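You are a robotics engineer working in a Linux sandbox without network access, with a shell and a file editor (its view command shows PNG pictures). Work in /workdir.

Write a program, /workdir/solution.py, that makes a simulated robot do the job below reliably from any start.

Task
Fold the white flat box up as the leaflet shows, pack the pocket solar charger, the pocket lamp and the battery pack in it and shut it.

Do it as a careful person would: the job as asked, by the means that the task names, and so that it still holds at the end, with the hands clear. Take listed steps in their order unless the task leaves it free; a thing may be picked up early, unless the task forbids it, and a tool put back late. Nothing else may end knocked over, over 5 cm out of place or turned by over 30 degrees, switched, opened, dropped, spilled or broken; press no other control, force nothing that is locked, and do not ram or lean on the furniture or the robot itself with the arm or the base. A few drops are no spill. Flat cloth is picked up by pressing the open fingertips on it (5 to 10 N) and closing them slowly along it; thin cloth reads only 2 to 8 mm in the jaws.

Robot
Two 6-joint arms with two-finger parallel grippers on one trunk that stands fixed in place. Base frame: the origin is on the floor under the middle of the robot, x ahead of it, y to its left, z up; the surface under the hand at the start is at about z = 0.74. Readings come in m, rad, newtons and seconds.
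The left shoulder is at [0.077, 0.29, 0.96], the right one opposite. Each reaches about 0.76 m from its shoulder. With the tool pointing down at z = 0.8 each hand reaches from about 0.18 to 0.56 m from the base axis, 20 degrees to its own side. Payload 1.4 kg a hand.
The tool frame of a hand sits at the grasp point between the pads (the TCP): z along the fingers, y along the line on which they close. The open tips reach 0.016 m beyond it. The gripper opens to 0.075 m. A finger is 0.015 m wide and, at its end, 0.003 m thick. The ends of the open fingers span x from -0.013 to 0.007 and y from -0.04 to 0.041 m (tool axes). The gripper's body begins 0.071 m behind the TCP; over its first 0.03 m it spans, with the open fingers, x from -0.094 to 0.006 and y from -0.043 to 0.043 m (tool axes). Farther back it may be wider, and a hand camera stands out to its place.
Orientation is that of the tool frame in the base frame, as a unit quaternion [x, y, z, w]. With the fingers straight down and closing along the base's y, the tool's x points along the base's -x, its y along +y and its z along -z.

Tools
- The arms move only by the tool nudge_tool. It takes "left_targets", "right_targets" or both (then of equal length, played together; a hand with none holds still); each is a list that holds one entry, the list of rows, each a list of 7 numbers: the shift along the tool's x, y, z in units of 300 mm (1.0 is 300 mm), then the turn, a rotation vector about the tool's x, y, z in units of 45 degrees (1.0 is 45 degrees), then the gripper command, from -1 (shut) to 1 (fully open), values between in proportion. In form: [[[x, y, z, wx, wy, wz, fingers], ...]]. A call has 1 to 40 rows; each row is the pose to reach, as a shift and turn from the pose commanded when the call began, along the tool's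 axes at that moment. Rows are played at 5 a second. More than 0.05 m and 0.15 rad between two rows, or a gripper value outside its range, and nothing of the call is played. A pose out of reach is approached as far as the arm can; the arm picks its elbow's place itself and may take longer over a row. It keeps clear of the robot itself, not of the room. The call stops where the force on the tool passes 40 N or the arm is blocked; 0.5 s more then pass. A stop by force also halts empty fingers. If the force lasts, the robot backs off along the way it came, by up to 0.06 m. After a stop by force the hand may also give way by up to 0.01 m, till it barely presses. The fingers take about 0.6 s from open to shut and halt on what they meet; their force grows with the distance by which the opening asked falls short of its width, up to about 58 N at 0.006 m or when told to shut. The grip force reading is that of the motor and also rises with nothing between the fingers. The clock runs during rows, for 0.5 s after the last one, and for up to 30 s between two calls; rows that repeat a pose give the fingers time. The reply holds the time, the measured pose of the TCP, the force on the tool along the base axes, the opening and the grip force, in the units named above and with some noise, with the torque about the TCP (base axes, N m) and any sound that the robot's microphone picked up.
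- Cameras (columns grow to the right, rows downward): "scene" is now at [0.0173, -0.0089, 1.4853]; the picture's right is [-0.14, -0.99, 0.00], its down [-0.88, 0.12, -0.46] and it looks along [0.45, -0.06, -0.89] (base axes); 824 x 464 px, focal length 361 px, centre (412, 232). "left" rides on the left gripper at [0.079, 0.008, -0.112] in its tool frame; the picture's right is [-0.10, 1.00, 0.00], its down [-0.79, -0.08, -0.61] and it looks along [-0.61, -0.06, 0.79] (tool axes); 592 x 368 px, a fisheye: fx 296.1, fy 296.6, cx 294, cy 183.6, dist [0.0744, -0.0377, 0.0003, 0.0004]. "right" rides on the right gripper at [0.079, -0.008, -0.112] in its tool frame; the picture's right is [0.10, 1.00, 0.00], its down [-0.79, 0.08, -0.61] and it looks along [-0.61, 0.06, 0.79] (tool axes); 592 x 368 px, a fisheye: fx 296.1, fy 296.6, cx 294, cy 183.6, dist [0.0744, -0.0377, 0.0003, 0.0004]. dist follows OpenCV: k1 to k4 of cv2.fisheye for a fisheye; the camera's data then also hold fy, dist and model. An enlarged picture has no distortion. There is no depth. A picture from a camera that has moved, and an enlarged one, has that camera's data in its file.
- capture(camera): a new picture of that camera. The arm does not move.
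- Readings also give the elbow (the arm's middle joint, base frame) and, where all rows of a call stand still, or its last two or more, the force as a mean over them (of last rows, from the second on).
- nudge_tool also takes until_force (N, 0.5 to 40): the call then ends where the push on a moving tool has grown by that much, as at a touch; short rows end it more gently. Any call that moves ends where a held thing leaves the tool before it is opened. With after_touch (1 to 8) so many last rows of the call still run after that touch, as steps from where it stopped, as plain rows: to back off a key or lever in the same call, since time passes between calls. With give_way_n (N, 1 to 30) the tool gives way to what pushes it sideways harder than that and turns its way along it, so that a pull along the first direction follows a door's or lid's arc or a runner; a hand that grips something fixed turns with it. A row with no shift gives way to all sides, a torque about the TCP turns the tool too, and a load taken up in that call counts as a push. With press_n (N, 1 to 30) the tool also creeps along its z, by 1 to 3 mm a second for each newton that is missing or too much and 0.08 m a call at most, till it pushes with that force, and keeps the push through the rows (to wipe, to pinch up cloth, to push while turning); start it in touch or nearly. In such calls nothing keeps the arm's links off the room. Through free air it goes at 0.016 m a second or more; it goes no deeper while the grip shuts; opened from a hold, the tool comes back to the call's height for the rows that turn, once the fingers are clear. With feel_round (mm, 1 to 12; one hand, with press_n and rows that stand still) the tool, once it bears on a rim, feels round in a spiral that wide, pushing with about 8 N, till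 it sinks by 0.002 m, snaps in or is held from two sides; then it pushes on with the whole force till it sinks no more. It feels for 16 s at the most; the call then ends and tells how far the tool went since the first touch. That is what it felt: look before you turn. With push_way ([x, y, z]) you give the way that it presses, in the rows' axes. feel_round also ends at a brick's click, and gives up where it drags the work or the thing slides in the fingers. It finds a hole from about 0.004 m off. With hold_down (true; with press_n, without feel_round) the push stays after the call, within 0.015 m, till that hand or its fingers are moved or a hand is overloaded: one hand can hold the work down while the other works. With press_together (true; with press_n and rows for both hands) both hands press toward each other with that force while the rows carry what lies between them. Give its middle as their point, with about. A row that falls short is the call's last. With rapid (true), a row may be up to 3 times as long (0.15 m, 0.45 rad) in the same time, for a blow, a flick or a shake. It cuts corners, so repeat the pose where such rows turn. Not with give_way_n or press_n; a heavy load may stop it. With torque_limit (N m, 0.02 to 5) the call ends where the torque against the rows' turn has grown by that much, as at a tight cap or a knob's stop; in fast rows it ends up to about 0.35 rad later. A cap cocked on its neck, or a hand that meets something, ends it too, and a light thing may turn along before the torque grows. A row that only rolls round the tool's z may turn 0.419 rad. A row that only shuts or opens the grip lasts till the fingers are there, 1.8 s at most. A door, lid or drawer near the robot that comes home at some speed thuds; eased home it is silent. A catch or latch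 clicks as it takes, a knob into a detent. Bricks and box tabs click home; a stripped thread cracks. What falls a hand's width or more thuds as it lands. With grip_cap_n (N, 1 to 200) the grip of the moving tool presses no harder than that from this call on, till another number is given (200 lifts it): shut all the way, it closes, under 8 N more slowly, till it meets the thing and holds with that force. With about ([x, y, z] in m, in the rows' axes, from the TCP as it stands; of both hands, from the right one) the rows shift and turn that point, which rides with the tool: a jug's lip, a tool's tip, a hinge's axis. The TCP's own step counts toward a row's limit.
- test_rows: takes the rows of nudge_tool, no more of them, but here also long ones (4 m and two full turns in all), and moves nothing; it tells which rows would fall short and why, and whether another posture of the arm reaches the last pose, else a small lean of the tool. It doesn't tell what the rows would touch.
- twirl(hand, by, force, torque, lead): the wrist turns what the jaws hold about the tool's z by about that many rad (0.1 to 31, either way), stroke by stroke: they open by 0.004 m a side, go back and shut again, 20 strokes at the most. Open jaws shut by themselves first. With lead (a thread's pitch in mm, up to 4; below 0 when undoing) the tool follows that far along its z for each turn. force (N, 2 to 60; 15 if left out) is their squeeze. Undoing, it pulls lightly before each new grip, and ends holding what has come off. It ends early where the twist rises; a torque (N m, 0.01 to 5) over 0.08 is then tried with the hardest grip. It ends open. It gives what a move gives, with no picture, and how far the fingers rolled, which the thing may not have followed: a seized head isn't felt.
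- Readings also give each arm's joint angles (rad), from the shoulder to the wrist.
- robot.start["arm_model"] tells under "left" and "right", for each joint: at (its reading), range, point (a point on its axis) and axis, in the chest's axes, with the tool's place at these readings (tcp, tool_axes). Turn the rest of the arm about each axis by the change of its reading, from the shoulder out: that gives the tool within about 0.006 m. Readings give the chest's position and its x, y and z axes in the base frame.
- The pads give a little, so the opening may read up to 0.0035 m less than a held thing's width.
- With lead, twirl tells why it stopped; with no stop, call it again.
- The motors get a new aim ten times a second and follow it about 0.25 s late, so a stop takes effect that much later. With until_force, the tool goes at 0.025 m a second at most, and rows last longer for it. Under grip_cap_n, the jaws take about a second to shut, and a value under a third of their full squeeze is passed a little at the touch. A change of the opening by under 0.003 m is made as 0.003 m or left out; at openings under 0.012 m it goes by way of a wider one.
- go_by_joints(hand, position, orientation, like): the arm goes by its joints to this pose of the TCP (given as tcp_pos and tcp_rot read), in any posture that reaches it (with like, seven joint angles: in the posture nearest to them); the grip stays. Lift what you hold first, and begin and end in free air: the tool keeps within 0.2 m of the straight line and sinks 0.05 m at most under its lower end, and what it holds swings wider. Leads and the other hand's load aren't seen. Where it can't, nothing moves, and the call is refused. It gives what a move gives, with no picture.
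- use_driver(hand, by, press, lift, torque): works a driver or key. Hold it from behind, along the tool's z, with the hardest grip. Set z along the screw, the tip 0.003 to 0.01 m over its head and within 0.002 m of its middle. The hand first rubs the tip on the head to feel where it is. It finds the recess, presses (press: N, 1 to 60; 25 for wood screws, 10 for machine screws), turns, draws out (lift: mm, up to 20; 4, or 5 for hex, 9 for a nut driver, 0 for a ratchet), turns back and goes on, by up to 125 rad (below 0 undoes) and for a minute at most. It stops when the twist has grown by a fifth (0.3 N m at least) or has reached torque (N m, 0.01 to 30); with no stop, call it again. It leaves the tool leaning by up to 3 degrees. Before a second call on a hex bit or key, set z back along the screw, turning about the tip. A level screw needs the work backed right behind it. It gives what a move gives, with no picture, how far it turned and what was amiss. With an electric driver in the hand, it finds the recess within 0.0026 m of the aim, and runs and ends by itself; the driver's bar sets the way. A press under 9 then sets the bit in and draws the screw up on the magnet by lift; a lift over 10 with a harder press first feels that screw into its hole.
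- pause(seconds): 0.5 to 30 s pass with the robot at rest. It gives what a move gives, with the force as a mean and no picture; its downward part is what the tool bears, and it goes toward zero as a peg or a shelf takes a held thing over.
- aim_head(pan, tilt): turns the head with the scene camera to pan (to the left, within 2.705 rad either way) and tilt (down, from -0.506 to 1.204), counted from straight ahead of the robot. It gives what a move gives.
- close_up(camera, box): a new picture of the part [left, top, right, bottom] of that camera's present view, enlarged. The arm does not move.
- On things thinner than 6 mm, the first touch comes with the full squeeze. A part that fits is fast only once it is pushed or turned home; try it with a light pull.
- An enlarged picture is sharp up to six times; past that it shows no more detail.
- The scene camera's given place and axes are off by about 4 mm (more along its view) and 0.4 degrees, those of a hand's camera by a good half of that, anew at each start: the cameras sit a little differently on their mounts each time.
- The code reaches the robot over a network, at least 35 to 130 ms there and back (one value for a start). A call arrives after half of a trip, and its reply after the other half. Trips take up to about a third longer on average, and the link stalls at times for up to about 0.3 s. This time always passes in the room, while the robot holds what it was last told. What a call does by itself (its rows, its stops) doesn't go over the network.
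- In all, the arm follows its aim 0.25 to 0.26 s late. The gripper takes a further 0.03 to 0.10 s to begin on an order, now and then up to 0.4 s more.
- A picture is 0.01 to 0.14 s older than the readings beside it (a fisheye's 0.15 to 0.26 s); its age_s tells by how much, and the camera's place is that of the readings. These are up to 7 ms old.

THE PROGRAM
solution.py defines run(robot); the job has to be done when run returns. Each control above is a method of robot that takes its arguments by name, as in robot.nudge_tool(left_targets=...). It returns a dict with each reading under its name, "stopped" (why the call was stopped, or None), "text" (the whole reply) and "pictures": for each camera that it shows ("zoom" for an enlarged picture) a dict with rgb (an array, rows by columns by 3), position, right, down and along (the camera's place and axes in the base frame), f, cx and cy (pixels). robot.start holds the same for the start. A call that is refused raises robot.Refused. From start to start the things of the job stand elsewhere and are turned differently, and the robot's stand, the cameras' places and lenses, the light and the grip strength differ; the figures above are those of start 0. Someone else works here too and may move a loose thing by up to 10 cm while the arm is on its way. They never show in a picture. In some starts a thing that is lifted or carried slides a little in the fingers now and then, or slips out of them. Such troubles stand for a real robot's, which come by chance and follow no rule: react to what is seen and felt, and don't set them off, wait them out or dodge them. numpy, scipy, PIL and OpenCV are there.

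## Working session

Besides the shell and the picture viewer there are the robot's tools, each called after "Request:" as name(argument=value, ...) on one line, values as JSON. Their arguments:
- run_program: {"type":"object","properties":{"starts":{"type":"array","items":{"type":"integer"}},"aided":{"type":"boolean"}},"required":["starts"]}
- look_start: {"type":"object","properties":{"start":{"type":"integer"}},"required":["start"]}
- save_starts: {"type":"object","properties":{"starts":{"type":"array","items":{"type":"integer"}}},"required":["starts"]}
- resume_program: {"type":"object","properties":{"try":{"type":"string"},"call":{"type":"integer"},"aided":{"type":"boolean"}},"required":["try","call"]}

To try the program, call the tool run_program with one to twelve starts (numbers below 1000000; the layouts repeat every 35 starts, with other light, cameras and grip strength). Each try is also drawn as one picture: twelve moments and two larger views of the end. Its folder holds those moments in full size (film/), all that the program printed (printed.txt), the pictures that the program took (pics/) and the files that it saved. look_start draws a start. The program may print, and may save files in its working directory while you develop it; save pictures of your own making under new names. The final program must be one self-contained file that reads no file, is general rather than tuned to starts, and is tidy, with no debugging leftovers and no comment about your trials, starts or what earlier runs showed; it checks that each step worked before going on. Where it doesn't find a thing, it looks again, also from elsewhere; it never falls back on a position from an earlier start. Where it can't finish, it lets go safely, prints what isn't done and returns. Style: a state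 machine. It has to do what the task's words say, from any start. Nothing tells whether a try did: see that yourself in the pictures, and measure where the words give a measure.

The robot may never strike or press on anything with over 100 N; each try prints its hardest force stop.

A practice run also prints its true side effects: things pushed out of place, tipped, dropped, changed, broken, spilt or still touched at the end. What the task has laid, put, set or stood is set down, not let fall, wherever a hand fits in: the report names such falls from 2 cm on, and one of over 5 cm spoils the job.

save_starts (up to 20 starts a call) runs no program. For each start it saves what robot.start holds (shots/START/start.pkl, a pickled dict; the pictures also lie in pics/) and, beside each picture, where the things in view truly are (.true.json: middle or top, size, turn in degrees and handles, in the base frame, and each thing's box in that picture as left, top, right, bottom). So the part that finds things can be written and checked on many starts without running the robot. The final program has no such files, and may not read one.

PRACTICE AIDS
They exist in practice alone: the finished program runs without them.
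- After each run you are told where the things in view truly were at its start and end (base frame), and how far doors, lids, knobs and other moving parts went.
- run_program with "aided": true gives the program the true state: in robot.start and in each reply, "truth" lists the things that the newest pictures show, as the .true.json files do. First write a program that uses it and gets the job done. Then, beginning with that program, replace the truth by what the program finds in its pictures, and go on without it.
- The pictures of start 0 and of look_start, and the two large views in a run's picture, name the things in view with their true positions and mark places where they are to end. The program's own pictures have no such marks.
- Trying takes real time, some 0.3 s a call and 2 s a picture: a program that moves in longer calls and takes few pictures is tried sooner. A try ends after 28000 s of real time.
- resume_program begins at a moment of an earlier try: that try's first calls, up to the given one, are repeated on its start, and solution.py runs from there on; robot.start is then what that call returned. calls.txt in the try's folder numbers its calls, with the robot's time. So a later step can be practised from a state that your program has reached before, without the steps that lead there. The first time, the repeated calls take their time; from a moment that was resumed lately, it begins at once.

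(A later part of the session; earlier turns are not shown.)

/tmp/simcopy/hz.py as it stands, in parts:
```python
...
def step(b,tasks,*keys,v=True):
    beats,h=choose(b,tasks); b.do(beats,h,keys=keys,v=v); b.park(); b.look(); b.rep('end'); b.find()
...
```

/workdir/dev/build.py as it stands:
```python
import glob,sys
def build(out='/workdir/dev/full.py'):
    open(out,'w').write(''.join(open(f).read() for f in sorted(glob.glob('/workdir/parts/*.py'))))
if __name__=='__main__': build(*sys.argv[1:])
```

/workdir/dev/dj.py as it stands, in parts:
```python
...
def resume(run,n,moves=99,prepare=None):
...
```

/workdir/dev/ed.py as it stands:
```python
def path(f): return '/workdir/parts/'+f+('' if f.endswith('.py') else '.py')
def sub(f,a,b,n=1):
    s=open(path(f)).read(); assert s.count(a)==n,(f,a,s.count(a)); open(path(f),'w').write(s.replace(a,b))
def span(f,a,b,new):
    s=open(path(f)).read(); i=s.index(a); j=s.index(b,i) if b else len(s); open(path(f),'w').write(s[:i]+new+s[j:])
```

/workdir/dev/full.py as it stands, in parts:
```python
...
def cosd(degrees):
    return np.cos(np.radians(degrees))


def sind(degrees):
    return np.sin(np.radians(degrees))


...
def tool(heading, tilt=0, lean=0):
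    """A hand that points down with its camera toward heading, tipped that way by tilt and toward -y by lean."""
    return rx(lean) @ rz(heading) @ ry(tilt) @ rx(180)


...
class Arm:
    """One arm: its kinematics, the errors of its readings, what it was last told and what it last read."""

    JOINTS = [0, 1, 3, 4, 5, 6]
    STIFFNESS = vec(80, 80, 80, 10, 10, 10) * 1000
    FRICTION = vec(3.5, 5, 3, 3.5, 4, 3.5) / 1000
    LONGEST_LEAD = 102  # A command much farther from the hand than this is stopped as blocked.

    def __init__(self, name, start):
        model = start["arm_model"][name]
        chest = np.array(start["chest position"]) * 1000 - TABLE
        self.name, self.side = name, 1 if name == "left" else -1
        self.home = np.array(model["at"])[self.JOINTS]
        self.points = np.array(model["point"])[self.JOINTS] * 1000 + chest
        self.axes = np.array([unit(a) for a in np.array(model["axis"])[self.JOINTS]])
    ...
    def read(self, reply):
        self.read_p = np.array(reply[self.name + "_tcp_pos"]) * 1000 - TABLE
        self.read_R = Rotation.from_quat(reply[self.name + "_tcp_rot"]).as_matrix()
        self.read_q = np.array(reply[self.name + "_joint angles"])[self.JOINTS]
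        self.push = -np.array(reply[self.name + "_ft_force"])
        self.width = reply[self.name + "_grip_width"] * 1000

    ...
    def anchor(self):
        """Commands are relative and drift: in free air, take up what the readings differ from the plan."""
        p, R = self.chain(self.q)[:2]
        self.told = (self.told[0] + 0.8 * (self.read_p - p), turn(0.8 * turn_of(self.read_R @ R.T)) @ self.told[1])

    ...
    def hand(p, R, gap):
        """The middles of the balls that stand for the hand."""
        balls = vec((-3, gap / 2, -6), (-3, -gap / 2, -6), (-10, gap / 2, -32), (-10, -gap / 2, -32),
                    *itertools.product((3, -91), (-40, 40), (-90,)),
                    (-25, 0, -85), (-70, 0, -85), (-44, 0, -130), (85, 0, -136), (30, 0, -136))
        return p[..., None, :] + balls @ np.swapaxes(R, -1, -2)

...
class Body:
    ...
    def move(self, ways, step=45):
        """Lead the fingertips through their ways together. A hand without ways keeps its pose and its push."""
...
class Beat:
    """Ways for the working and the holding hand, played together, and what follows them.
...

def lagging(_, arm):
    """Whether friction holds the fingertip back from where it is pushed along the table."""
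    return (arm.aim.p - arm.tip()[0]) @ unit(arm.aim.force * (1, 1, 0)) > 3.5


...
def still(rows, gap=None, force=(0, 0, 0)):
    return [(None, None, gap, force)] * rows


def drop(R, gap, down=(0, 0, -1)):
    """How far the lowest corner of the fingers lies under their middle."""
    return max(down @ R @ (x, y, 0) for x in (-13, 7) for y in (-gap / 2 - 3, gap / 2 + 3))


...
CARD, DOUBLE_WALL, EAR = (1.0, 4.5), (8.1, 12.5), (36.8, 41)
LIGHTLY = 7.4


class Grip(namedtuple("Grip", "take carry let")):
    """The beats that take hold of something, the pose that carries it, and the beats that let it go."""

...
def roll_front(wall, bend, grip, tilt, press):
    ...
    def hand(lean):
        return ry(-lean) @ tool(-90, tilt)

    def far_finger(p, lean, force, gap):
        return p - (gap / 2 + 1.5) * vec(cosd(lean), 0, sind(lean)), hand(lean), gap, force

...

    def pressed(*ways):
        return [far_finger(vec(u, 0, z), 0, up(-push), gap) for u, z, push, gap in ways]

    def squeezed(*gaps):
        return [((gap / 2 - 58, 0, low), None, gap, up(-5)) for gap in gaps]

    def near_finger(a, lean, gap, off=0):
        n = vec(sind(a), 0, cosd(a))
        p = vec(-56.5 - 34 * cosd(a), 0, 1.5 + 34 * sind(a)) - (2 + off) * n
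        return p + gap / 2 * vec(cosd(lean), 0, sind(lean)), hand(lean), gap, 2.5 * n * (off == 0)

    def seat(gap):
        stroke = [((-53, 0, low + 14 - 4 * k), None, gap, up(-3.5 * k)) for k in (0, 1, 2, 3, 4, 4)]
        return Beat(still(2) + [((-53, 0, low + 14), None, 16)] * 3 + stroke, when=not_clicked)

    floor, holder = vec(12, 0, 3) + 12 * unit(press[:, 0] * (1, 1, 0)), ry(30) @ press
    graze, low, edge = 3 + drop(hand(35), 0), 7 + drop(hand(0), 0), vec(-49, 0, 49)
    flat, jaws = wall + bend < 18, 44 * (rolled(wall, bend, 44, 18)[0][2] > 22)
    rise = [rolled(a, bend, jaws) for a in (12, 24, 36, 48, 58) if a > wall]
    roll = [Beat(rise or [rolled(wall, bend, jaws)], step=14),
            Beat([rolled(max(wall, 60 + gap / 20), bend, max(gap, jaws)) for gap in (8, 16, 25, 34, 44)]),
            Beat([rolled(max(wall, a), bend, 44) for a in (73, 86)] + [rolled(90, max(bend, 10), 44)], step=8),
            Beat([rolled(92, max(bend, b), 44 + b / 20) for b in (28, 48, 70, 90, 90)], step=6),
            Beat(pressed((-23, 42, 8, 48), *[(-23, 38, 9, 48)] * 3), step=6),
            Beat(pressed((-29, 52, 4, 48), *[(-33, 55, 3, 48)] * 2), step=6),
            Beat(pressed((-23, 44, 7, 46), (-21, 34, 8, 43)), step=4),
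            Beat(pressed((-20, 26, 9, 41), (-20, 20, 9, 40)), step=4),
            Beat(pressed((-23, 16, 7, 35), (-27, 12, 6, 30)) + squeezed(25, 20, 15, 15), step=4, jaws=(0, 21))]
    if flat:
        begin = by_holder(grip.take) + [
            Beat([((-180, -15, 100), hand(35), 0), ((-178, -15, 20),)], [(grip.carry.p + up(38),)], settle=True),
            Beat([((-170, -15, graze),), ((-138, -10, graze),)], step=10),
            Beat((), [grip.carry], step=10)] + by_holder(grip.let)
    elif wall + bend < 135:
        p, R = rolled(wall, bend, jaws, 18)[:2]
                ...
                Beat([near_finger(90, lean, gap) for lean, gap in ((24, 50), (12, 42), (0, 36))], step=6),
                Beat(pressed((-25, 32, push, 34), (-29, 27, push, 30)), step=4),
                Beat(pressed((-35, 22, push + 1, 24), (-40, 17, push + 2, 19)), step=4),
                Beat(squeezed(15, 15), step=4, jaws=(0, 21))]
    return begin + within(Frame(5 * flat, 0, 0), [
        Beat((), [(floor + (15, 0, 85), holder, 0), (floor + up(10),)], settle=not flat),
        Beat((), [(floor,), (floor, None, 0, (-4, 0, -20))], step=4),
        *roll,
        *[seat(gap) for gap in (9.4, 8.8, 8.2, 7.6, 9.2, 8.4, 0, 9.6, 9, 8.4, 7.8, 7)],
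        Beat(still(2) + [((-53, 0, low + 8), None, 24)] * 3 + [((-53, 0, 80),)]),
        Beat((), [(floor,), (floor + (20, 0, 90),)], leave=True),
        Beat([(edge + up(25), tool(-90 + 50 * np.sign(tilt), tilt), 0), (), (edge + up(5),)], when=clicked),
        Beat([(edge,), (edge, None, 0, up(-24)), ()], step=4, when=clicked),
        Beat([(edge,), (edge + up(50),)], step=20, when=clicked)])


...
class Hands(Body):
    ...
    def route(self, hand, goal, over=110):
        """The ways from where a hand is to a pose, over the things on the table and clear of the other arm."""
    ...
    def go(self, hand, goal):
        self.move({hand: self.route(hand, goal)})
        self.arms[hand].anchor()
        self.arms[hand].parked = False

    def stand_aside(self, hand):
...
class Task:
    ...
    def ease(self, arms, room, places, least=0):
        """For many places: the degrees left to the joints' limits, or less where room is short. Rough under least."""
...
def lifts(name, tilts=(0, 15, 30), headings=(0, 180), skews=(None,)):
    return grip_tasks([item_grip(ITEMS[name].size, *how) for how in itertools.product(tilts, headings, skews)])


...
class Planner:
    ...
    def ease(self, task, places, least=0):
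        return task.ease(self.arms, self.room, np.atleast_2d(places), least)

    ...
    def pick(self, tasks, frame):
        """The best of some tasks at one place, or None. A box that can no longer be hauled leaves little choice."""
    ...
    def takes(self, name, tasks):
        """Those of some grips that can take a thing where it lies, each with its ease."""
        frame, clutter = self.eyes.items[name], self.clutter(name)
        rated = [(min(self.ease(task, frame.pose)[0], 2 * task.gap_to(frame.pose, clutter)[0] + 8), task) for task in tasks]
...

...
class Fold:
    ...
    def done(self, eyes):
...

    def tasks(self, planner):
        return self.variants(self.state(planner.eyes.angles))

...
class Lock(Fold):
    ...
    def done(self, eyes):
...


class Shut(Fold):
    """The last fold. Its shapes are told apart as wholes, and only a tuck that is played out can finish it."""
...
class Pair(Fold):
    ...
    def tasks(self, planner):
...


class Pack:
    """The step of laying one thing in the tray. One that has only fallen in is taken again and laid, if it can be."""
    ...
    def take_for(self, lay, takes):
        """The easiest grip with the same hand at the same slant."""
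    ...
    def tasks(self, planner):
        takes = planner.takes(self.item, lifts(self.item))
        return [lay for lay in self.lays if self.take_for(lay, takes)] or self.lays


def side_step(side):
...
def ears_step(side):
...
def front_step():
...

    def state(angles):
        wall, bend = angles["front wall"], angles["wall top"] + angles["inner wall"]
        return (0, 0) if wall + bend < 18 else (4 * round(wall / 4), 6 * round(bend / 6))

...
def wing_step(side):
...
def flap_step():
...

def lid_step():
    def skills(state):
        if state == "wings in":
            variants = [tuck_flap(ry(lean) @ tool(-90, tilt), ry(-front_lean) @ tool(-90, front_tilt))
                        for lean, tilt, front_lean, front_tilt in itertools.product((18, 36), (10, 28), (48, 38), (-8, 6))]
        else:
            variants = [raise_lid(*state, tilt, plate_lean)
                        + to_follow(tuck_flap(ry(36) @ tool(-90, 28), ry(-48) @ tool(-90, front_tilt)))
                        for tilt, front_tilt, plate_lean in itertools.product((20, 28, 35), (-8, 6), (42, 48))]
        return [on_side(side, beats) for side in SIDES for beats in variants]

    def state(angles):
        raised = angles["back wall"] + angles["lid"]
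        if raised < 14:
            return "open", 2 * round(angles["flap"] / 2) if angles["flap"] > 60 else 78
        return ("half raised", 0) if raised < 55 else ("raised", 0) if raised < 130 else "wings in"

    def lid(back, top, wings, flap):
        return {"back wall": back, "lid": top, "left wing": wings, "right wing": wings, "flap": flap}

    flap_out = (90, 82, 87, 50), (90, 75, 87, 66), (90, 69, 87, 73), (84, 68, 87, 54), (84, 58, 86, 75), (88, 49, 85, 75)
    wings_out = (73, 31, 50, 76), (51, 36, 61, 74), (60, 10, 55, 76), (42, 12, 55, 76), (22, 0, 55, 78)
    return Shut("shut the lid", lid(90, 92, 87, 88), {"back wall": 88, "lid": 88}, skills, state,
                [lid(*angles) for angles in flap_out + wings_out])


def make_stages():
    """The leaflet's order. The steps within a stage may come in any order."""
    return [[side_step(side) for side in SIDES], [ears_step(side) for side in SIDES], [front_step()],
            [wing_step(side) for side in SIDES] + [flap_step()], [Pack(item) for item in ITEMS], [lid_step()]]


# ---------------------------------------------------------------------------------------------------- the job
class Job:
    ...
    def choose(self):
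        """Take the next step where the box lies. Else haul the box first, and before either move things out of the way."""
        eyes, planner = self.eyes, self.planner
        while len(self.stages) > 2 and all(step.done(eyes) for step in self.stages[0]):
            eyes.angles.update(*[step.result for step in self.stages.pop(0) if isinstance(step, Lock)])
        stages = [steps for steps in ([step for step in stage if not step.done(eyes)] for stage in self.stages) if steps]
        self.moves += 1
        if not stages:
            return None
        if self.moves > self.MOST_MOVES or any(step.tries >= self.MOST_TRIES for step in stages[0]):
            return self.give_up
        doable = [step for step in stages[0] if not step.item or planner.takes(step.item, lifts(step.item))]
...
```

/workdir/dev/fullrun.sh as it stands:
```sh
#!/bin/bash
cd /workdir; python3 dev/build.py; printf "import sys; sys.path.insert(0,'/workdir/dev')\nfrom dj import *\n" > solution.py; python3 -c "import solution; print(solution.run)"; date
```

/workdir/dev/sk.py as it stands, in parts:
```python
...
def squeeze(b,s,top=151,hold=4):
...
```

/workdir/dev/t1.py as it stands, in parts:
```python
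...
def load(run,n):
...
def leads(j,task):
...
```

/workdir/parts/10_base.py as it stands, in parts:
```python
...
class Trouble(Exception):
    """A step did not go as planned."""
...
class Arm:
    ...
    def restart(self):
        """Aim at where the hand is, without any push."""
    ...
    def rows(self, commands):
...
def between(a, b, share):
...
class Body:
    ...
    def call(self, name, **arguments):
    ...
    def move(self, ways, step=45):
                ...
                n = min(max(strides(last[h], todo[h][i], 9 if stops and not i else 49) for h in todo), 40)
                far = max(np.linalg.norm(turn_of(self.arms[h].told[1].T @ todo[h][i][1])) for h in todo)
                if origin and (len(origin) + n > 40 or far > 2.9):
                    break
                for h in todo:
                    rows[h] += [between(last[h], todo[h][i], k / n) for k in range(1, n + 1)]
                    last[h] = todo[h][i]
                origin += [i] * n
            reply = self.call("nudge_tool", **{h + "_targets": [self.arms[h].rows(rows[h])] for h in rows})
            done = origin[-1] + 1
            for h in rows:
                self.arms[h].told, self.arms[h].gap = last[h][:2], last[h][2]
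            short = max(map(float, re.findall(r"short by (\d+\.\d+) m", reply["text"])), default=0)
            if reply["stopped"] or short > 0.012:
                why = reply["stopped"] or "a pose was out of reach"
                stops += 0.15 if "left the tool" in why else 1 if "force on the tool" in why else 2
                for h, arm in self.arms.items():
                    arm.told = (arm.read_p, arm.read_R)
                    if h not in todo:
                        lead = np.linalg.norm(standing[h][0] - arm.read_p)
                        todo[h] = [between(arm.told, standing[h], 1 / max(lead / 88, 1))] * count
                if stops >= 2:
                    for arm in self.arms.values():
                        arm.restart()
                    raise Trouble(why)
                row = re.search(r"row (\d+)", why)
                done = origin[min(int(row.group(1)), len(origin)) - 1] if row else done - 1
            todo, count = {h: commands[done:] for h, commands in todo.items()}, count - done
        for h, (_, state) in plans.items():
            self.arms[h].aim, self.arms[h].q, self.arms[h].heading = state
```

```bash
cd /workdir; grep -B3 -A22 "^== sc/r20" runs/184_start222/trace.txt | cut -c1-140; cd dev; cat > t0.py <<'EOF'
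from ed import *
sub('10_base','LONGEST_LEAD = 102','LONGEST_LEAD = 95')
sub('25_play','''        self.move({hand: self.route(hand, goal)})
        self.arms[hand].anchor()
        self.arms[hand].parked = False
''','''        ways = self.route(hand, goal)
        self.arms[hand].parked = False
        self.move({hand: ways})
        self.arms[hand].anchor()
''')
sub('50_job','''        takes = planner.takes(self.item, lifts(self.item))
        return [lay for lay in self.lays if self.take_for(lay, takes)] or self.lays
''','''        takes = planner.takes(self.item, lifts(self.item))
        easy = [(ease, take) for ease, take in takes if ease > 1.5 * planner.GOOD and not planner.cornered]
        return [lay for lay in self.lays if self.take_for(lay, easy or takes)] or self.lays
''')
sub('20_skills','''    def pressed(*ways):
        return [far_finger(vec(u, 0, z), 0, up(-push), gap) for u, z, push, gap in ways]
''','''    def pressed(*ways, lean=0):
        return [far_finger(vec(u, 0, z), lean, up(-push), gap) for u, z, push, gap in ways]
''')
sub('20_skills','''    def near_finger(a, lean, gap, off=0):
        n = vec(sind(a), 0, cosd(a))
        p = vec(-56.5 - 34 * cosd(a), 0, 1.5 + 34 * sind(a)) - (2 + off) * n
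        return p + gap / 2 * vec(cosd(lean), 0, sind(lean)), hand(lean), gap, 2.5 * n * (off == 0)

    def seat(gap):
        stroke = [((-53, 0, low + 14 - 4 * k), None, gap, up(-3.5 * k)) for k in (0, 1, 2, 3, 4, 4)]
        return Beat(still(2) + [((-53, 0, low + 14), None, 16)] * 3 + stroke, when=not_clicked)
''','''    def near_finger(a, lean, gap, off=0, push=0):
        n = vec(sind(a), 0, cosd(a))
        p = vec(-56.5 - 34 * cosd(a), 0, 1.5 + 34 * sind(a)) - (2 + off) * n
        return p + gap / 2 * vec(cosd(lean), 0, sind(lean)), hand(lean), gap, (2.5 + push / 4) * n * (off == 0) - up(push)

    def seat(gap, height, pause):
        stroke = [((-53, 0, low + height - 4 * k), None, gap, up(-3.5 * k)) for k in [0] * pause + [1, 2, 3, 4, 4]]
        return [Beat(still(2) + [((-53, 0, low + height), None, 16)] * 3 + stroke, when=not_clicked),
                Beat(still(2) + pressed((-31, 20, 0, 27), (-27, 10, 3, 31)) + squeezed(25, 20, 15, 9, 9), step=4, when=jammed)]
''')
sub('20_skills','''            Beat(pressed((-29, 52, 4, 48), *[(-33, 55, 3, 48)] * 2), step=6),
            Beat(pressed((-23, 44, 7, 46), (-21, 34, 8, 43)), step=4),
''','''            Beat(pressed((-27, 50, 4, 48), lean=14) + pressed(*[(-30, 56, 3, 49)] * 2, lean=22), step=6),
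            Beat([near_finger(90, 24, 44, push=3)] * 2, step=6),
            Beat([near_finger(90, 12, 43, push=6)] + pressed((-20, 34, 8, 42)), step=4),
''')
sub('20_skills','''        *[seat(gap) for gap in (9.4, 8.8, 8.2, 7.6, 9.2, 8.4, 0, 9.6, 9, 8.4, 7.8, 7)],
''','''        *[beat for stroke in SEATING_STROKES for beat in seat(*stroke)],
''')
sub('20_skills','''        Beat([(edge + up(25), tool(-90 + 50 * np.sign(tilt), tilt), 0), (), (edge + up(5),)], when=clicked),
        Beat([(edge,), (edge, None, 0, up(-24)), ()], step=4, when=clicked),
        Beat([(edge,), (edge + up(50),)], step=20, when=clicked)])
''','''        *press_front(0, tool(-90 + 50 * np.sign(tilt), tilt), 25, clicked)])


def press_front(v, R, height=50, when=None):
    """Press on the top of the locked front wall, which sinks its tabs fully into their slots."""
    edge = vec(-49, v, 49)
    return [Beat([(edge + up(height), R, 0), (), (edge + up(7),)], settle=True, when=when),
            Beat([(edge,)] + still(4, 0, up(-24)), step=4, when=when),
            Beat([(edge,), (edge + up(50),)], step=20, when=when)]
''')
sub('20_skills','''    graze, low, edge = 3 + drop(hand(35), 0), 7 + drop(hand(0), 0), vec(-49, 0, 49)
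''','''    graze, low = 3 + drop(hand(35), 0), 7 + drop(hand(0), 0)
''')
sub('20_skills','''def lagging(_, arm):''','''def jammed(hands, arm):
    """Whether the tabs have caught on the floor short of their slots."""
    return not hands.clicked and arm.width > 11.2


def lagging(_, arm):''')
sub('20_skills','''LIGHTLY = 7.4
''','''LIGHTLY = 7.4
# The tabs meet their slots only at just the right squeeze. Each stroke: opening, starting height, rows of pause.
SEATING_STROKES = ((9.4, 14, 1), (8.8, 14, 1), (9.2, 10, 3), (8.2, 14, 1), (9.6, 14, 3), (7.6, 14, 1),
                   (8.7, 10, 3), (0, 14, 1), (9.6, 10, 1), (9, 14, 3), (8.4, 10, 1), (7.4, 10, 3))
''')
sub('50_job','''def lid_step():''','''def lid_steps():''')
sub('50_job','''    return Shut("shut the lid", lid(90, 92, 87, 88), {"back wall": 88, "lid": 88}, skills, state,
                [lid(*angles) for angles in flap_out + wings_out])
''','''    shut, mishaps = lid(90, 92, 87, 88), [lid(*angles) for angles in flap_out + wings_out]
    return [Shut(name, shut, {"back wall": 88, "lid": 88}, how, state, mishaps)
            for name, how in (("shut the lid", skills), ("press the front wall home", presses))]
''')
sub('50_job','''    def state(angles):
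        raised =''','''    def presses(_):
        return [press_front(v, tool(heading)) for v in (0, -50, 50) for heading in (0, 45, 135, 180, -135, -45)]

    def state(angles):
        raised =''')
sub('50_job','''    return [[side_step(side) for side in SIDES], [ears_step(side) for side in SIDES], [front_step()],
            [wing_step(side) for side in SIDES] + [flap_step()], [Pack(item) for item in ITEMS], [lid_step()]]
''','''    return [[side_step(side) for side in SIDES], [ears_step(side) for side in SIDES], [front_step()],
            [wing_step(side) for side in SIDES] + [flap_step()], [Pack(item) for item in ITEMS],
            *([step] for step in lid_steps())]
''')
sub('50_job','''        while len(self.stages) > 2 and all(step.done(eyes) for step in self.stages[0]):''','''        while all(step.done(eyes) and not step.item for step in self.stages[0]):''')
EOF
python3 t0.py; grep -n "stages\[-2\]\|stages\[-ns" *.py
```

```text
  8 #364 l(166 -123 100) F(-0 -2 1) w30.0 rw 55 lid -0 box(-3 0 2|0)
  agree #366 0.96
  seen #367 [ 352.5 -134.   112.7] rw55 
== sc/r20 #367 t751 [ 352.5 -134.   112.7] 
  0 #371 r(280 -32 42) F(-2 2 -1) w69.9  
  confirm solar charger [-2.  -0.5 -1. ]
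  0 #373 r(281 -32 42) F(-1 0 0) w69.9  
   TEXT 374 right hand out of reach, approached as far as the arm can: row 3 (row 3: the arm would meet the robot's body; short by 0.005 m a
  1 #374 r(282 -32 23) F(1 -1 -0) w69.9  
TROUBLE #374 the right jaws read 69.9 mm
== recover #374
  agree #378 0.96
  seen #379 [ 353.  -134.   112.7]  
== sc/l20 #379 t771 [ 353.  -134.   112.7] 
  0 #384 l(283 -38 45) F(0 0 0) w69.9  
  confirm solar charger [-1.   1.5 -1. ]
  0 #386 l(284 -39 45) F(-1 1 1) w69.9  
  1 #387 l(285 -38 6) F(-0 -1 -1) w46.9  
  agree #392 0.96
  0 #393 l(6 -51 10) F(0 -0 2) w46.9  
  1 #394 l(5 -54 85) F(1 1 0) w54.9  
  agree #396 0.96
  seen #397 [ 353.  -134.   112.7]   s(3 -54 -1)
== l/l20 #397 t804 [ 353.  -134.   112.7] 
  0 #401 l(274 -183 46) F(-1 1 0) w56.0  
  confirm lamp [0.8 3.  0.5]
dj.py:83:    j.planner=Planner(arms,j.eyes); j.stages=j.stages[-ns:]; j.uncalibrated=[]
dj.py:84:    for st in j.stages[-2]: st.laid=j.eyes.in_tray(j.eyes.items[st.item])
```

```bash
cd /workdir; sed -n '372,375p' runs/184_start222/calls.txt; grep -h "out of reach" runs/1[6-8]*/trace.txt | cut -c1-190 | sed -E 's/TEXT [0-9]+ //' | sort | uniq -c | sort -rn | head -30; grep -c "out of reach" runs/18[04]*/trace.txt | grep -v ":0"
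```

```text
372 760.0 s capture
373 760.9 s nudge_tool
374 762.0 s nudge_tool
375 764.0 s nudge_tool
      3    right hand out of reach, approached as far as the arm can: row 1 (row 1: the arm would meet the other arm; short by 0.01 m and 0.0 rad)
      1    right hand out of reach, approached as far as the arm can: row 4 (row 4: the arm would meet the other arm; short by 0.006 m and 0.0 rad)
      1    right hand out of reach, approached as far as the arm can: row 4 (row 4: the arm would meet the other arm; short by 0.005 m and 0.0 rad)
      1    right hand out of reach, approached as far as the arm can: row 3 (row 3: the arm would meet the robot's body; short by 0.005 m and 0.0 rad)
      1    right hand out of reach, approached as far as the arm can: row 3 (row 3: the arm would meet the other arm; short by 0.015 m and 0.0 rad)
      1    right hand out of reach, approached as far as the arm can: row 26 (row 26: the arm would meet the robot's body; short by 0.002 m and 0.052 rad)
      1    right hand out of reach, approached as far as the arm can: row 2 (row 2: the arm would meet the robot's body; short by 0.011 m and 0.052 rad)
      1    right hand out of reach, approached as far as the arm can: row 2 (row 2: the arm would meet the other arm; short by 0.008 m and 0.0 rad)
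      1    right hand out of reach, approached as far as the arm can: row 13 (row 13: the arm would meet the robot's body; short by 0.011 m and 0.122 rad)
      1    right hand out of reach, approached as far as the arm can: row 1 (row 1: the arm would meet the robot's body; short by 0.01 m and 0.105 rad)
      1    right hand out of reach, approached as far as the arm can: row 1 (row 1: the arm would meet the robot's body; short by 0.002 m and 0.105 rad)
runs/180_start220/trace.txt:3
runs/184_start222/trace.txt:1
runs/184_start232/trace.txt:1
runs/184_start234/trace.txt:2
```

```bash
cd /workdir; for s in 232 234; do grep -B4 -A4 "out of reach" runs/184_start$s/trace.txt | cut -c1-175; echo; done; n=$(grep -m1 -o "TEXT [0-9]* right hand out" runs/184_start232/trace.txt | cut -d' ' -f2); sed -n "$((n-1)),$((n+1))p" runs/184_start232/calls.txt
```

```text
  0 #198 r(69 127 18) F(-0 1 2) w39.7  
  1 #199 r(72 128 6) F(-2 1 -7) w39.4  
  2 #200 r(72 118 5) F(-1 -3 -3) w39.7  
  3 #201 r(72 112 6) F(-1 -2 -2) w39.7  box(-1 -7 -0|0)
   TEXT 202 right hand out of reach, approached as far as the arm can: row 2 (row 2: the arm would meet the robot's body; short by 0.011 m and 0.052 rad)
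  7 #202 r(73 111 4) F(1 -1 -3) w39.7  box(-1 -7 -0|0)
  8 #204 r(65 103 30) F(-0 0 -0) w38.3 ls 44 box(-7 -8 -0|3)
  9 #205 r(61 101 29) F(-0 -0 -0) w27.3 ls 20 box(-7 -11 -0|0)
  10 #206 r(60 110 28) F(1 -0 -0) w27.3  box(-7 -11 -0|0)

  agree #5 0.64
  agree #41 0.94
  seen #41 [ 409.  -220.5   29.7]  
cal [(9, array([-0.3,  0.4,  0.1,  1.2, -0.4, -0.2]), array([ 5.6, -1.8, -5.7]), '0.76')]
   TEXT 51 right hand out of reach, approached as far as the arm can: row 13 (row 13: the arm would meet the robot's body; short by 0.011 m and 0.122 rad)
   TEXT 52 right hand out of reach, approached as far as the arm can: row 1 (row 1: the arm would meet the robot's body; short by 0.01 m and 0.105 rad)
  agree #70 0.94
  seen #70 [ 409.  -220.5   29.7]  
cal [(9, array([-0.3,  0.4,  0.1,  1.2, -0.4, -0.2]), array([ 5.6, -1.8, -5.7]), '0.76'), (9, array([ 0.2,  0.5, -0.2, -2.7,  0.3,  0.5]), array([-6.9, -0.9, -1.7]), '0.82')]
== Sr46:b(500,-440) #70 t105 [ 409.  -220.5   29.7] 

201 358.5 s nudge_tool
202 359.5 s nudge_tool
203 362.1 s nudge_tool
```

```bash
cd /workdir/dev; cat > t0.py <<'EOF'
from ed import *
span('10_base','''            reply = self.call("nudge_tool", **{h''','''        for h, (_, state) in plans.items():''','''            reply = self.call("nudge_tool", **{h + "_targets": [self.arms[h].rows(rows[h])] for h in rows})
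            short = re.search(r"row (\\d+): [^)]*short by (\\d+\\.\\d+) m", reply["text"])
            played = min(int(short.group(1)), len(origin)) if short else len(origin)
            done, why = origin[played - 1] + 1, reply["stopped"]
            for h in rows:
                self.arms[h].told, self.arms[h].gap = rows[h][played - 1][:2], rows[h][played - 1][2]
            if why:
                stops += 0.15 if "left the tool" in why else 1 if "force on the tool" in why else 2
                for h, arm in self.arms.items():
                    arm.told = (arm.read_p, arm.read_R)
                    if h not in todo:
                        lead = np.linalg.norm(standing[h][0] - arm.read_p)
                        todo[h] = [between(arm.told, standing[h], 1 / max(lead / 88, 1))] * count
                row = re.search(r"row (\\d+)", why)
                done = origin[min(int(row.group(1)), len(origin)) - 1] if row else done - 1
            elif short:
                stops += 2 if float(short.group(2)) > 0.014 else 0.3
            if stops >= 2:
                for arm in self.arms.values():
                    if not why:
                        arm.anchor_here()
                    arm.restart()
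                raise Trouble(why or "a pose was out of reach")
            todo, count = {h: commands[done:] for h, commands in todo.items()}, count - done
''')
sub('10_base','''                    if not why:
                        arm.anchor_here()
''','')
EOF
python3 t0.py; sed -n '/def move/,$p' ../parts/10_base.py; cat ed.py
```

```text
    def move(self, ways, step=45):
        """Lead the fingertips through their ways together. A hand without ways keeps its pose and its push."""
        plans = {h: self.arms[h].plan(w, step) for h, w in ways.items() if w}
        count = max(len(commands) for commands, _ in plans.values())
        standing = {h: (*arm.told, arm.gap) for h, arm in self.arms.items()}
        todo = {h: plans[h][0] + plans[h][0][-1:] * (count - len(plans[h][0])) for h in plans}
        stops = 0
        while count:
            rows, origin = {h: [] for h in todo}, []
            last = {h: self.arms[h].told for h in todo}
            for i in range(count):
                n = min(max(strides(last[h], todo[h][i], 9 if stops and not i else 49) for h in todo), 40)
                far = max(np.linalg.norm(turn_of(self.arms[h].told[1].T @ todo[h][i][1])) for h in todo)
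                if origin and (len(origin) + n > 40 or far > 2.9):
                    break
                for h in todo:
                    rows[h] += [between(last[h], todo[h][i], k / n) for k in range(1, n + 1)]
                    last[h] = todo[h][i]
                origin += [i] * n
            reply = self.call("nudge_tool", **{h + "_targets": [self.arms[h].rows(rows[h])] for h in rows})
            short = re.search(r"row (\d+): [^)]*short by (\d+\.\d+) m", reply["text"])
            played = min(int(short.group(1)), len(origin)) if short else len(origin)
            done, why = origin[played - 1] + 1, reply["stopped"]
            for h in rows:
                self.arms[h].told, self.arms[h].gap = rows[h][played - 1][:2], rows[h][played - 1][2]
            if why:
                stops += 0.15 if "left the tool" in why else 1 if "force on the tool" in why else 2
                for h, arm in self.arms.items():
                    arm.told = (arm.read_p, arm.read_R)
                    if h not in todo:
                        lead = np.linalg.norm(standing[h][0] - arm.read_p)
                        todo[h] = [between(arm.told, standing[h], 1 / max(lead / 88, 1))] * count
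                row = re.search(r"row (\d+)", why)
                done = origin[min(int(row.group(1)), len(origin)) - 1] if row else done - 1
            elif short:
                stops += 2 if float(short.group(2)) > 0.014 else 0.3
            if stops >= 2:
                for arm in self.arms.values():
                    arm.restart()
                raise Trouble(why or "a pose was out of reach")
            todo, count = {h: commands[done:] for h, commands in todo.items()}, count - done
        for h, (_, state) in plans.items():
            self.arms[h].aim, self.arms[h].q, self.arms[h].heading = state
def path(f): return '/workdir/parts/'+f+('' if f.endswith('.py') else '.py')
def sub(f,a,b,n=1):
    s=open(path(f)).read(); assert s.count(a)==n,(f,a,s.count(a)); open(path(f),'w').write(s.replace(a,b))
def span(f,a,b,new):
    s=open(path(f)).read(); i=s.index(a); j=s.index(b,i) if b else len(s); open(path(f),'w').write(s[:i]+new+s[j:])
```

```bash
cd /workdir; grep -h "out of reach" runs/*/trace.txt runs/*/printed.txt 2>/dev/null | sed -E 's/.*out of reach/oor/; s/[0-9]+\.[0-9]+/X/g; s/row [0-9]+/row N/g' | cut -c1-170 | sort | uniq -c | sort -rn | head -12; python3 - <<'EOF'
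import re,glob
for f in sorted(glob.glob('/workdir/runs/*/trace.txt')):
    try: calls={int(l.split()[0]):float(l.split()[1]) for l in open(f.replace('trace','calls')) if l.split()[0].isdigit()}
    except Exception: continue
    for m in re.finditer(r'TEXT (\d+) .*arm can: (.*)',open(f).read()):
        n=int(m.group(1))
        if n in calls and n-1 in calls and 'meet' not in m.group(2): print(f.split('/')[-2],n,round(calls[n]-calls[n-1],1),m.group(2)[:110])
EOF
```

```text
     22 oor, approached as far as the arm can: row N (row N: the arm would meet the other arm; short by X m and X rad)
      8 oor.
      8 oor, approached as far as the arm can: row N (row N: the arm would meet the robot's body; short by X m and X rad)
      8 oor
      1 oor, approached as far as the arm can: row N (row N: joint 4 at its end (1 is at the shoulder); short by X m and X rad)
113_start106 149 3.7 row 15 (row 15: joint 4 at its end (1 is at the shoulder); short by 0.031 m and 0.087 rad)
```

```bash
cd /workdir/dev; python3 - <<'EOF'
s=open('dj.py').read()
s=s.replace("j.stages=j.stages[-ns:]","j.stages=j.stages[-max(ns+(int(run[:3])<185),3):]").replace("j.stages[-2]","j.stages[-3]")
open('dj.py','w').write(s)
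EOF
cd ..; python3 dev/build.py; cd dev; cat sim.py; cat > t2.py <<'EOF'
from t1 import *
for f in sorted(glob.glob('/workdir/runs/18[04]*/trace.txt')):
    run=f.split('/')[-2]; o=[]; txt=open(f).read()
    m=re.search(r'== li/([lr])(\d+) #(\d+) t\d+ \[.*\] (\d+)',txt)
    if m:
        j=load(run,int(m.group(3))); T=front_step().tasks(j.planner); t=j.planner.pick(T,j.eyes.box)
        o.append('li was %s now %.0f'%(m.group(2),j.planner.ease(t,j.eyes.box.pose)[0] if t else -99))
    if 'bw90 lid92' in txt:
        n=max(int(os.path.basename(p)[:-4]) for p in glob.glob('/workdir/runs/%s/ck/[0-9]*.pkl'%run))
        j=load(run,n); j.stages[-2][0].played_out=True
        for st in j.stages[-3]: st.laid=True
        nxt=j.choose(); o.append('%s %s %s %.0f %s'%(nxt.__name__,j.step.name,j.task.worker,j.planner.ease(j.task,j.eyes.box.pose)[0],leads(j,j.task)))
    print(run,*o)
EOF
python3 t2.py
```

```text
"""offline run of the job on a recorded survey, with perfect execution"""
from hz import *
import glob,time,re
class Replay:
    class Refused(Exception): pass
    def __init__(s,f): s.start,s.log=pickle.load(open(f,'rb')); s.i=0
    def __getattr__(s,name):
        def f(**kw):
            if name=='close_up':
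                L=[(sum(abs(a-b) for a,b in zip(k['box'],kw['box'])),i) for i,(n,k,r) in enumerate(s.log) if n==name and i>=s.i-2]; return s.log[min(L)[1]][2]
            if name=='nudge_tool' and s.log[s.i][0]!=name: return [r for n,k,r in s.log[:s.i] if n==name][-1]
            while s.log[s.i][0]!=name: s.i+=1
            s.i+=1; return s.log[s.i-1][2]
        return f
def logs():
    L={}
    for f in sorted(glob.glob('/workdir/runs/112*/log.pkl')+glob.glob('/workdir/runs/12[5-9]*/log.pkl')+glob.glob('/workdir/runs/14[4-9]*/log.pkl')): L.setdefault(int(re.search(r'start(\d+)',f).group(1))%35,f)
    for f in glob.glob('/workdir/runs/1[67][39]_*/log.pkl'): L[int(re.search(r'start(\d+)',f).group(1))]=f
    return dict(sorted(L.items()))
def surveyed(f):
    j=Job(Replay(f)); j.survey(); return j
def dryify(j,out):
    H,E=j.hands,j.eyes; H.rows=0; H.worst={}
    def move(ways,step=45):
        path={}
        for h,w in ways.items():
            if not w: continue
            a=H.arms[h]; cmds,st=a.plan(w,step); a.aim,a.q,a.heading=st; a.told=cmds[-1][:2]; a.gap=a.width=cmds[-1][2]
            a.read_p,a.read_R=a.chain(a.q)[:2]; a.read_q=a.q; path[h]=cmds
        n=max(map(len,path.values())); S={}; H.rows+=n+3
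        for h,a in H.arms.items():
            c=path.get(h) or [(*a.told,0)]; c=c+c[-1:]*(n-len(c)); R=np.array([x[1] for x in c]); p=np.array([x[0] for x in c])+R@TIP
            q,m,co=a.posture(p,R); S[h]=a.balls(p,R,40,co); x=(E.room.distance(S[h][:,:17])-Arm.RADII[:17]).min()
            if h in path and x<0: out.append('!room%s%.0f'%(h[0],x))
        d=apart(S['left'],S['right']).min()
        if d<0: out.append('!arms%.0f'%d)
    def settle(h): H.rows+=7
    def wait(t): H.rows+=5*t
    def play(beats,w,check=None):
        H.clicked=True; Hands.play(H,[Beat(*b.ways,b.step,b.settle,b.wait,None,b.leave,None if b.when is lagging else b.when) for b in beats],w)
        for b in beats:
            if b.jaws and b.jaws[0]>20: H.arms[w].width=b.jaws[0]+3
    def move2(ways,step=45):
        w={h:a.width for h,a in H.arms.items()}; g={h:a.gap for h,a in H.arms.items()}; move(ways,step)
        for h,a in H.arms.items():
            if a.gap==g[h]: a.width=w[h]
    H.move,H.settle,H.wait,H.play=move2,settle,wait,play
    def find_box(guesses,free):
        k=3 if len(guesses)>9 and E.angles['back wall']<14 else 0
        if free and isinstance(j.step,Pair) and j.planner.cornered and len(j.step.state(E.angles))==2: k=[0,2,3][j.step.tasks(j.planner).index(j.last_task)//24]
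        E.angles=guesses[k]
    E.find_box=find_box; E.spot=lambda *a:[]; E.confirm_box=lambda:None; E.confirm_item=lambda n,c:E.items[n]
    j.uncalibrated=[]
def simulate(f,verbose=False,noise=0):
    j=surveyed(f); out=[]; dryify(j,out); state=j.choose; t0=time.time(); j.trace=[]; rng=np.random.default_rng(noise)
    try:
        while state:
            name=state.__name__; box=j.eyes.box; items=dict(j.eyes.items)
            if name=='haul': out.append('H%s(%.0f,%.0f,%.0f)'%(j.task.worker[0],*j.path[-1]))
            if name in('shift','drag'): out.append('%s%s%d:%s(%.0f,%.0f)'%(name[0].upper(),j.task.worker[0],j.task.grip.slant(),j.item[0],*j.target.pose[:2]))
            if name in('fold','pack'): out.append('%s%.0f'%(''.join(w[0] for w in j.step.name.split()[-2:] if w!='the'),j.planner.ease(j.task,box.pose)[0]))
            if name in('haul','shift','drag','fold','pack'): j.trace.append((out[-1],box,dict(j.eyes.angles),items))
            j.last_task=j.task or getattr(j,'last_task',None)
            if verbose: print(name,out[-1:],round(time.time()-t0),flush=True)
            try: state=state()
            except Trouble as e:
                if name!='choose' or 'cornered' in out: raise
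                out.append('cornered')
            if name in('haul','fold'):
                if noise: j.eyes.box_lies_at(Frame(*(j.eyes.box.pose+rng.normal(0,(3,3,1.2)))))
        ok=all(s.done(j.eyes) for st in j.stages for s in st)
    except Trouble as e: out.append('TROUBLE in %s: %s'%(state.__name__,e)); ok=False
    j.trace.append(('end',j.eyes.box,j.eyes.angles,dict(j.eyes.items)))
    return j,'%s %.0fs cpu%.0f %s'%('ok' if ok else 'FAIL',j.hands.rows/5,time.time()-t0,' '.join(out))
def base(j):
    v=j.eyes.view(j.eyes.wide); R=j.eyes.room; im=sample(v.rgb,v.pixels(PLAN)).copy(); h=(R.space==0).sum(-1)*20
    im[R.taken]=im[R.taken]*0.4+np.stack([150+0*h,h*0.5,0*h],-1)[R.taken]; im[abs(R.inside)<6]=(0,255,0); return im
def film(j,name,k=2):
    b=base(j); ims=[]
    for tag,box,angles,items in j.trace:
        im=cv2.resize(b//2,None,fx=k,fy=k)
        for o in outlines(angles).values(): cv2.polylines(im,[np.int32(cells(box.outer(o))*k)],True,(255,255,255))
        for n,f in items.items(): paint_hull(im,cells(f.outer(block(ITEMS[n].size)))*k,tuple(255*c for c in ITEMS[n].colour))
        im=im[50*k:190*k,60*k:280*k][::-1,::-1].copy(); cv2.putText(im,tag,(2,14),0,0.5,(0,255,255)); ims.append(im)
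    while len(ims)%4: ims.append(ims[0]*0)
    cv2.imwrite(name,np.vstack([np.hstack(ims[i:i+4]) for i in range(0,len(ims),4)])[:,:,::-1])
def one(a):
    j,txt=simulate(logs()[a[0]],verbose=os.environ.get('V'),noise=a[1]); film(j,'/workdir/pics/plan%d.png'%a[0]); return '%d %s'%(a[0],txt)
if __name__=='__main__':
    from multiprocessing import Pool
    noise=int(os.environ.get('N',0)); cv2.setNumThreads(1)
    with Pool(2) as p:
        for t in p.imap(one,[(k,noise) for k in (list(map(int,sys.argv[1:])) or logs())]): print(t,flush=True)
180_start212 li was 8 now 8 fold press the front wall home right 20 [(58, 24), (0, 0)]
180_start215 li was 8 now 8 fold press the front wall home right 20 [(71, 24), (0, 0)]
180_start216 li was 7 now 7 fold press the front wall home left 20 [(67, 24), (0, 0)]
180_start217 li was 8 now 8 fold press the front wall home right 20 [(73, 24), (0, 0)]
180_start218 li was 8 now 8
180_start219
180_start220 li was 4 now 4
180_start221 li was 7 now 7 fold press the front wall home right 20 [(79, 24), (0, 0)]
184_start222 li was 8 now 8 fold press the front wall home right 20 [(78, 24), (0, 0)]
184_start223 li was 6 now 6 fold press the front wall home right 20 [(61, 24), (0, 0)]
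184_start224 li was 8 now 8 fold press the front wall home left 20 [(70, 24), (0, 0)]
184_start225 li was 6 now 6 fold press the front wall home right 20 [(42, 24), (0, 0)]
184_start226 li was 7 now 7 fold press the front wall home right 20 [(80, 24), (0, 0)]
184_start227 li was 8 now 8 fold press the front wall home right 20 [(67, 24), (0, 0)]
184_start228 li was 8 now 8 fold press the front wall home right 20 [(57, 24), (0, 0)]
184_start230 li was 8 now 8 fold press the front wall home right 20 [(64, 24), (0, 0)]
184_start232 li was 8 now 8 fold press the front wall home right 20 [(49, 24), (0, 0)]
184_start233 li was 6 now 6 fold press the front wall home left 20 [(75, 24), (0, 0)]
184_start234 li was 7 now 7 fold press the front wall home right 20 [(79, 24), (0, 0)]
184_start243 li was 8 now 8 fold press the front wall home right 20 [(82, 24), (0, 0)]
```

```bash
cd /workdir; cat > solution.py <<'EOF'
import sys; sys.path.insert(0,'/workdir/dev')
from dj import *
def run(robot):
    resume('180_start220',298,moves=1)(robot)
EOF
python3 -c "
import re
t='right hand out of reach, approached as far as the arm can: row 15 (row 15: joint 4 at its end (1 is at the shoulder); short by 0.031 m and 0.087 rad)'
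print(re.search(r'row (\d+): [^)]*short by (\d+\.\d+) m', t), re.search(r'row (\d+): .*?short by (\d+\.\d+) m', t).groups())"; sed -i 's/r"row (\\d+): \[^)\]\*short by/r"row (\\d+): .*?short by/' parts/10_base.py; grep -n "short by" parts/10_base.py; python3 dev/build.py
```

```text
None ('15', '0.031')
360:            short = re.search(r"row (\d+): .*?short by (\d+\.\d+) m", reply["text"])
```

Request:
resume_program(try="180_start220", call=298, aided=true)

```text
start 220: the program ran to its end; ended at 671 s after 30 calls; force stops 0; side effects: none; picture: runs/185_start220/film.png
truly, at the start (base frame, m): white flat box middle [0.401, -0.139, 0.741], turned 122.0 degrees; pocket solar charger middle [0.273, 0.037, 0.748], turned -132.0 degrees; white flat box inside top [0.4, -0.14, 0.743], turned 122.0 degrees; pocket lamp middle [0.422, 0.102, 0.749], turned 75.0 degrees; battery pack middle [0.606, 0.047, 0.749], turned -133.0 degrees; white flat box back wall middle [0.334, -0.181, 0.741], turned to -0.0 degrees (shut 90.0, open 0.0); white flat box lid middle [0.271, -0.219, 0.741], turned to -0.0 degrees (shut 90.0, open 0.0); white flat box left back ear middle [0.396, -0.282, 0.741], turned to 0.0 degrees (shut 90.0, open 0.0); white flat box left side middle [0.464, -0.241, 0.741], turned to 0.0 degrees (shut 90.0, open 0.0); white flat box right back ear middle [0.272, -0.079, 0.741], turned to 0.0 degrees (shut 90.0, open 0.0); white flat box left lid wing middle [0.325, -0.313, 0.741], turned to 0.0 degrees (shut 90.0, open 0.0); white flat box front wall middle [0.469, -0.098, 0.741], turned to -0.0 degrees (shut 90.0, open 0.0); white flat box right side middle [0.339, -0.038, 0.741], turned to 0.0 degrees (shut 90.0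, open 0.0); white flat box right lid wing middle [0.212, -0.129, 0.741], turned to 0.0 degrees (shut 90.0, open 0.0); white flat box lid flap middle [0.211, -0.256, 0.741], turned to 0.0 degrees (shut 90.0, open 0.0); white flat box wall top middle [0.491, -0.084, 0.741], turned to -0.0 degrees (shut 90.0, open 0.0)
truly, at the end (base frame, m): white flat box middle [0.39, -0.044, 0.742], turned 45.0 degrees; pocket solar charger middle [0.283, -0.421, 0.748], turned -30.0 degrees; white flat box inside top [0.389, -0.043, 0.743], turned 45.0 degrees; pocket lamp middle [0.487, 0.111, 0.749], turned 76.0 degrees; battery pack middle [0.579, 0.094, 0.749], turned -90.0 degrees; white flat box right lid wing middle [0.356, 0.143, 0.742], turned to 0.7 degrees (shut 90.0, open 0.0); box leaflet middle [0.632, -0.535, 0.873], turned -85.0 degrees; white flat box left front ear middle [0.38, -0.13, 0.765], turned to 89.6 degrees (shut 90.0, open 0.0); white flat box left side middle [0.322, -0.112, 0.764], turned to 88.9 degrees (shut 90.0, open 0.0); white flat box lid flap middle [0.232, 0.114, 0.742], turned to 0.1 degrees (shut 90.0, open 0.0); red plug middle [0.277, -0.832, 0.746], turned 0.0 degrees; white flat box left back ear middle [0.301, -0.056, 0.764], turned to 87.1 degrees (shut 90.0, open 0.0); white flat box wall top middle [0.428, -0.082, 0.787], turned to 84.1 degrees (shut 90.0, open 0.0)
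truly, parts that move: white flat box back wall turns from 90 (shut) to 0 (open) degrees: -0 at the start, -0 to 0.2 on the way, -0 at the end; white flat box lid turns from 90 (shut) to 0 (open) degrees: -0 at the start, -0 to -0 on the way, -0 at the end; white flat box left back ear turns from 90 (shut) to 0 (open) degrees: 0 at the start, 0 to 87.1 on the way, 87.1 at the end; white flat box left side turns from 90 (shut) to 0 (open) degrees: 0 at the start, 0 to 88.9 on the way, 88.9 at the end; white flat box right back ear turns from 90 (shut) to 0 (open) degrees: 0 at the start, 0 to 87.2 on the way, 87.1 at the end; white flat box left lid wing turns from 90 (shut) to 0 (open) degrees: 0 at the start, 0 to 0 on the way, 0 at the end; white flat box front wall turns from 90 (shut) to 0 (open) degrees: -0 at the start, -0 to 89.6 on the way, 89.4 at the end; white flat box right side turns from 90 (shut) to 0 (open) degrees: 0 at the start, 0 to 88.9 on the way, 88.9 at the end
li/r8 [fw89 wt91/84 iw117/95] Not done: bend up the right wing; bend up the left wing; bend up the flap; pack the solar charger; pack the lamp; pack the battery pack; shut the lid; press the front wall home.
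t667
```

```bash
cd /workdir; sed -E 's/ w([0-9]+)\.[0-9]/ w\1/g' runs/185_start220/trace.txt | cut -c1-120 | tail -11; bash dev/fullrun.sh
```

```text
  6 #313 l(17 -13 -2) F(-3 -1 -19) w0 r(-49 8 9) F(-0 3 -0) w19 ls 88 rs 88 wt 74 iw 92 
  7 #314 l(17 -13 -2) F(-3 0 -20) w0 r(-51 11 3) F(0 0 -3) w14 wt 70 iw 105 
   TEXT 315 heard: click, click
  8 #315 l(16 -13 -2) F(-4 -1 -16) w0 r(-54 14 1) F(-0 1 -11) w9 wt 81 iw 99 
  32 #316 l(16 -13 -2) F(-5 -0 -19) w0 r(-57 1 80) F(0 1 0) w24  
  33 #319 r(-57 1 80) F(-0 0 1) w24  
  34 #322 r(-48 0 56) F(-0 -1 0) w0  
  35 #323 r(-45 7 41) F(-1 1 -19) w0 wt 84 iw 95 
  36 #324 r(-48 -1 99) F(0 -1 0) w0  
  agree #326 0.98
  seen #327 [388.5 -41.5 135. ] fw89 wt91/84 iw117/95 
<function run at 0x7f1f11e5f9c0>
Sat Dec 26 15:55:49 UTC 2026
```

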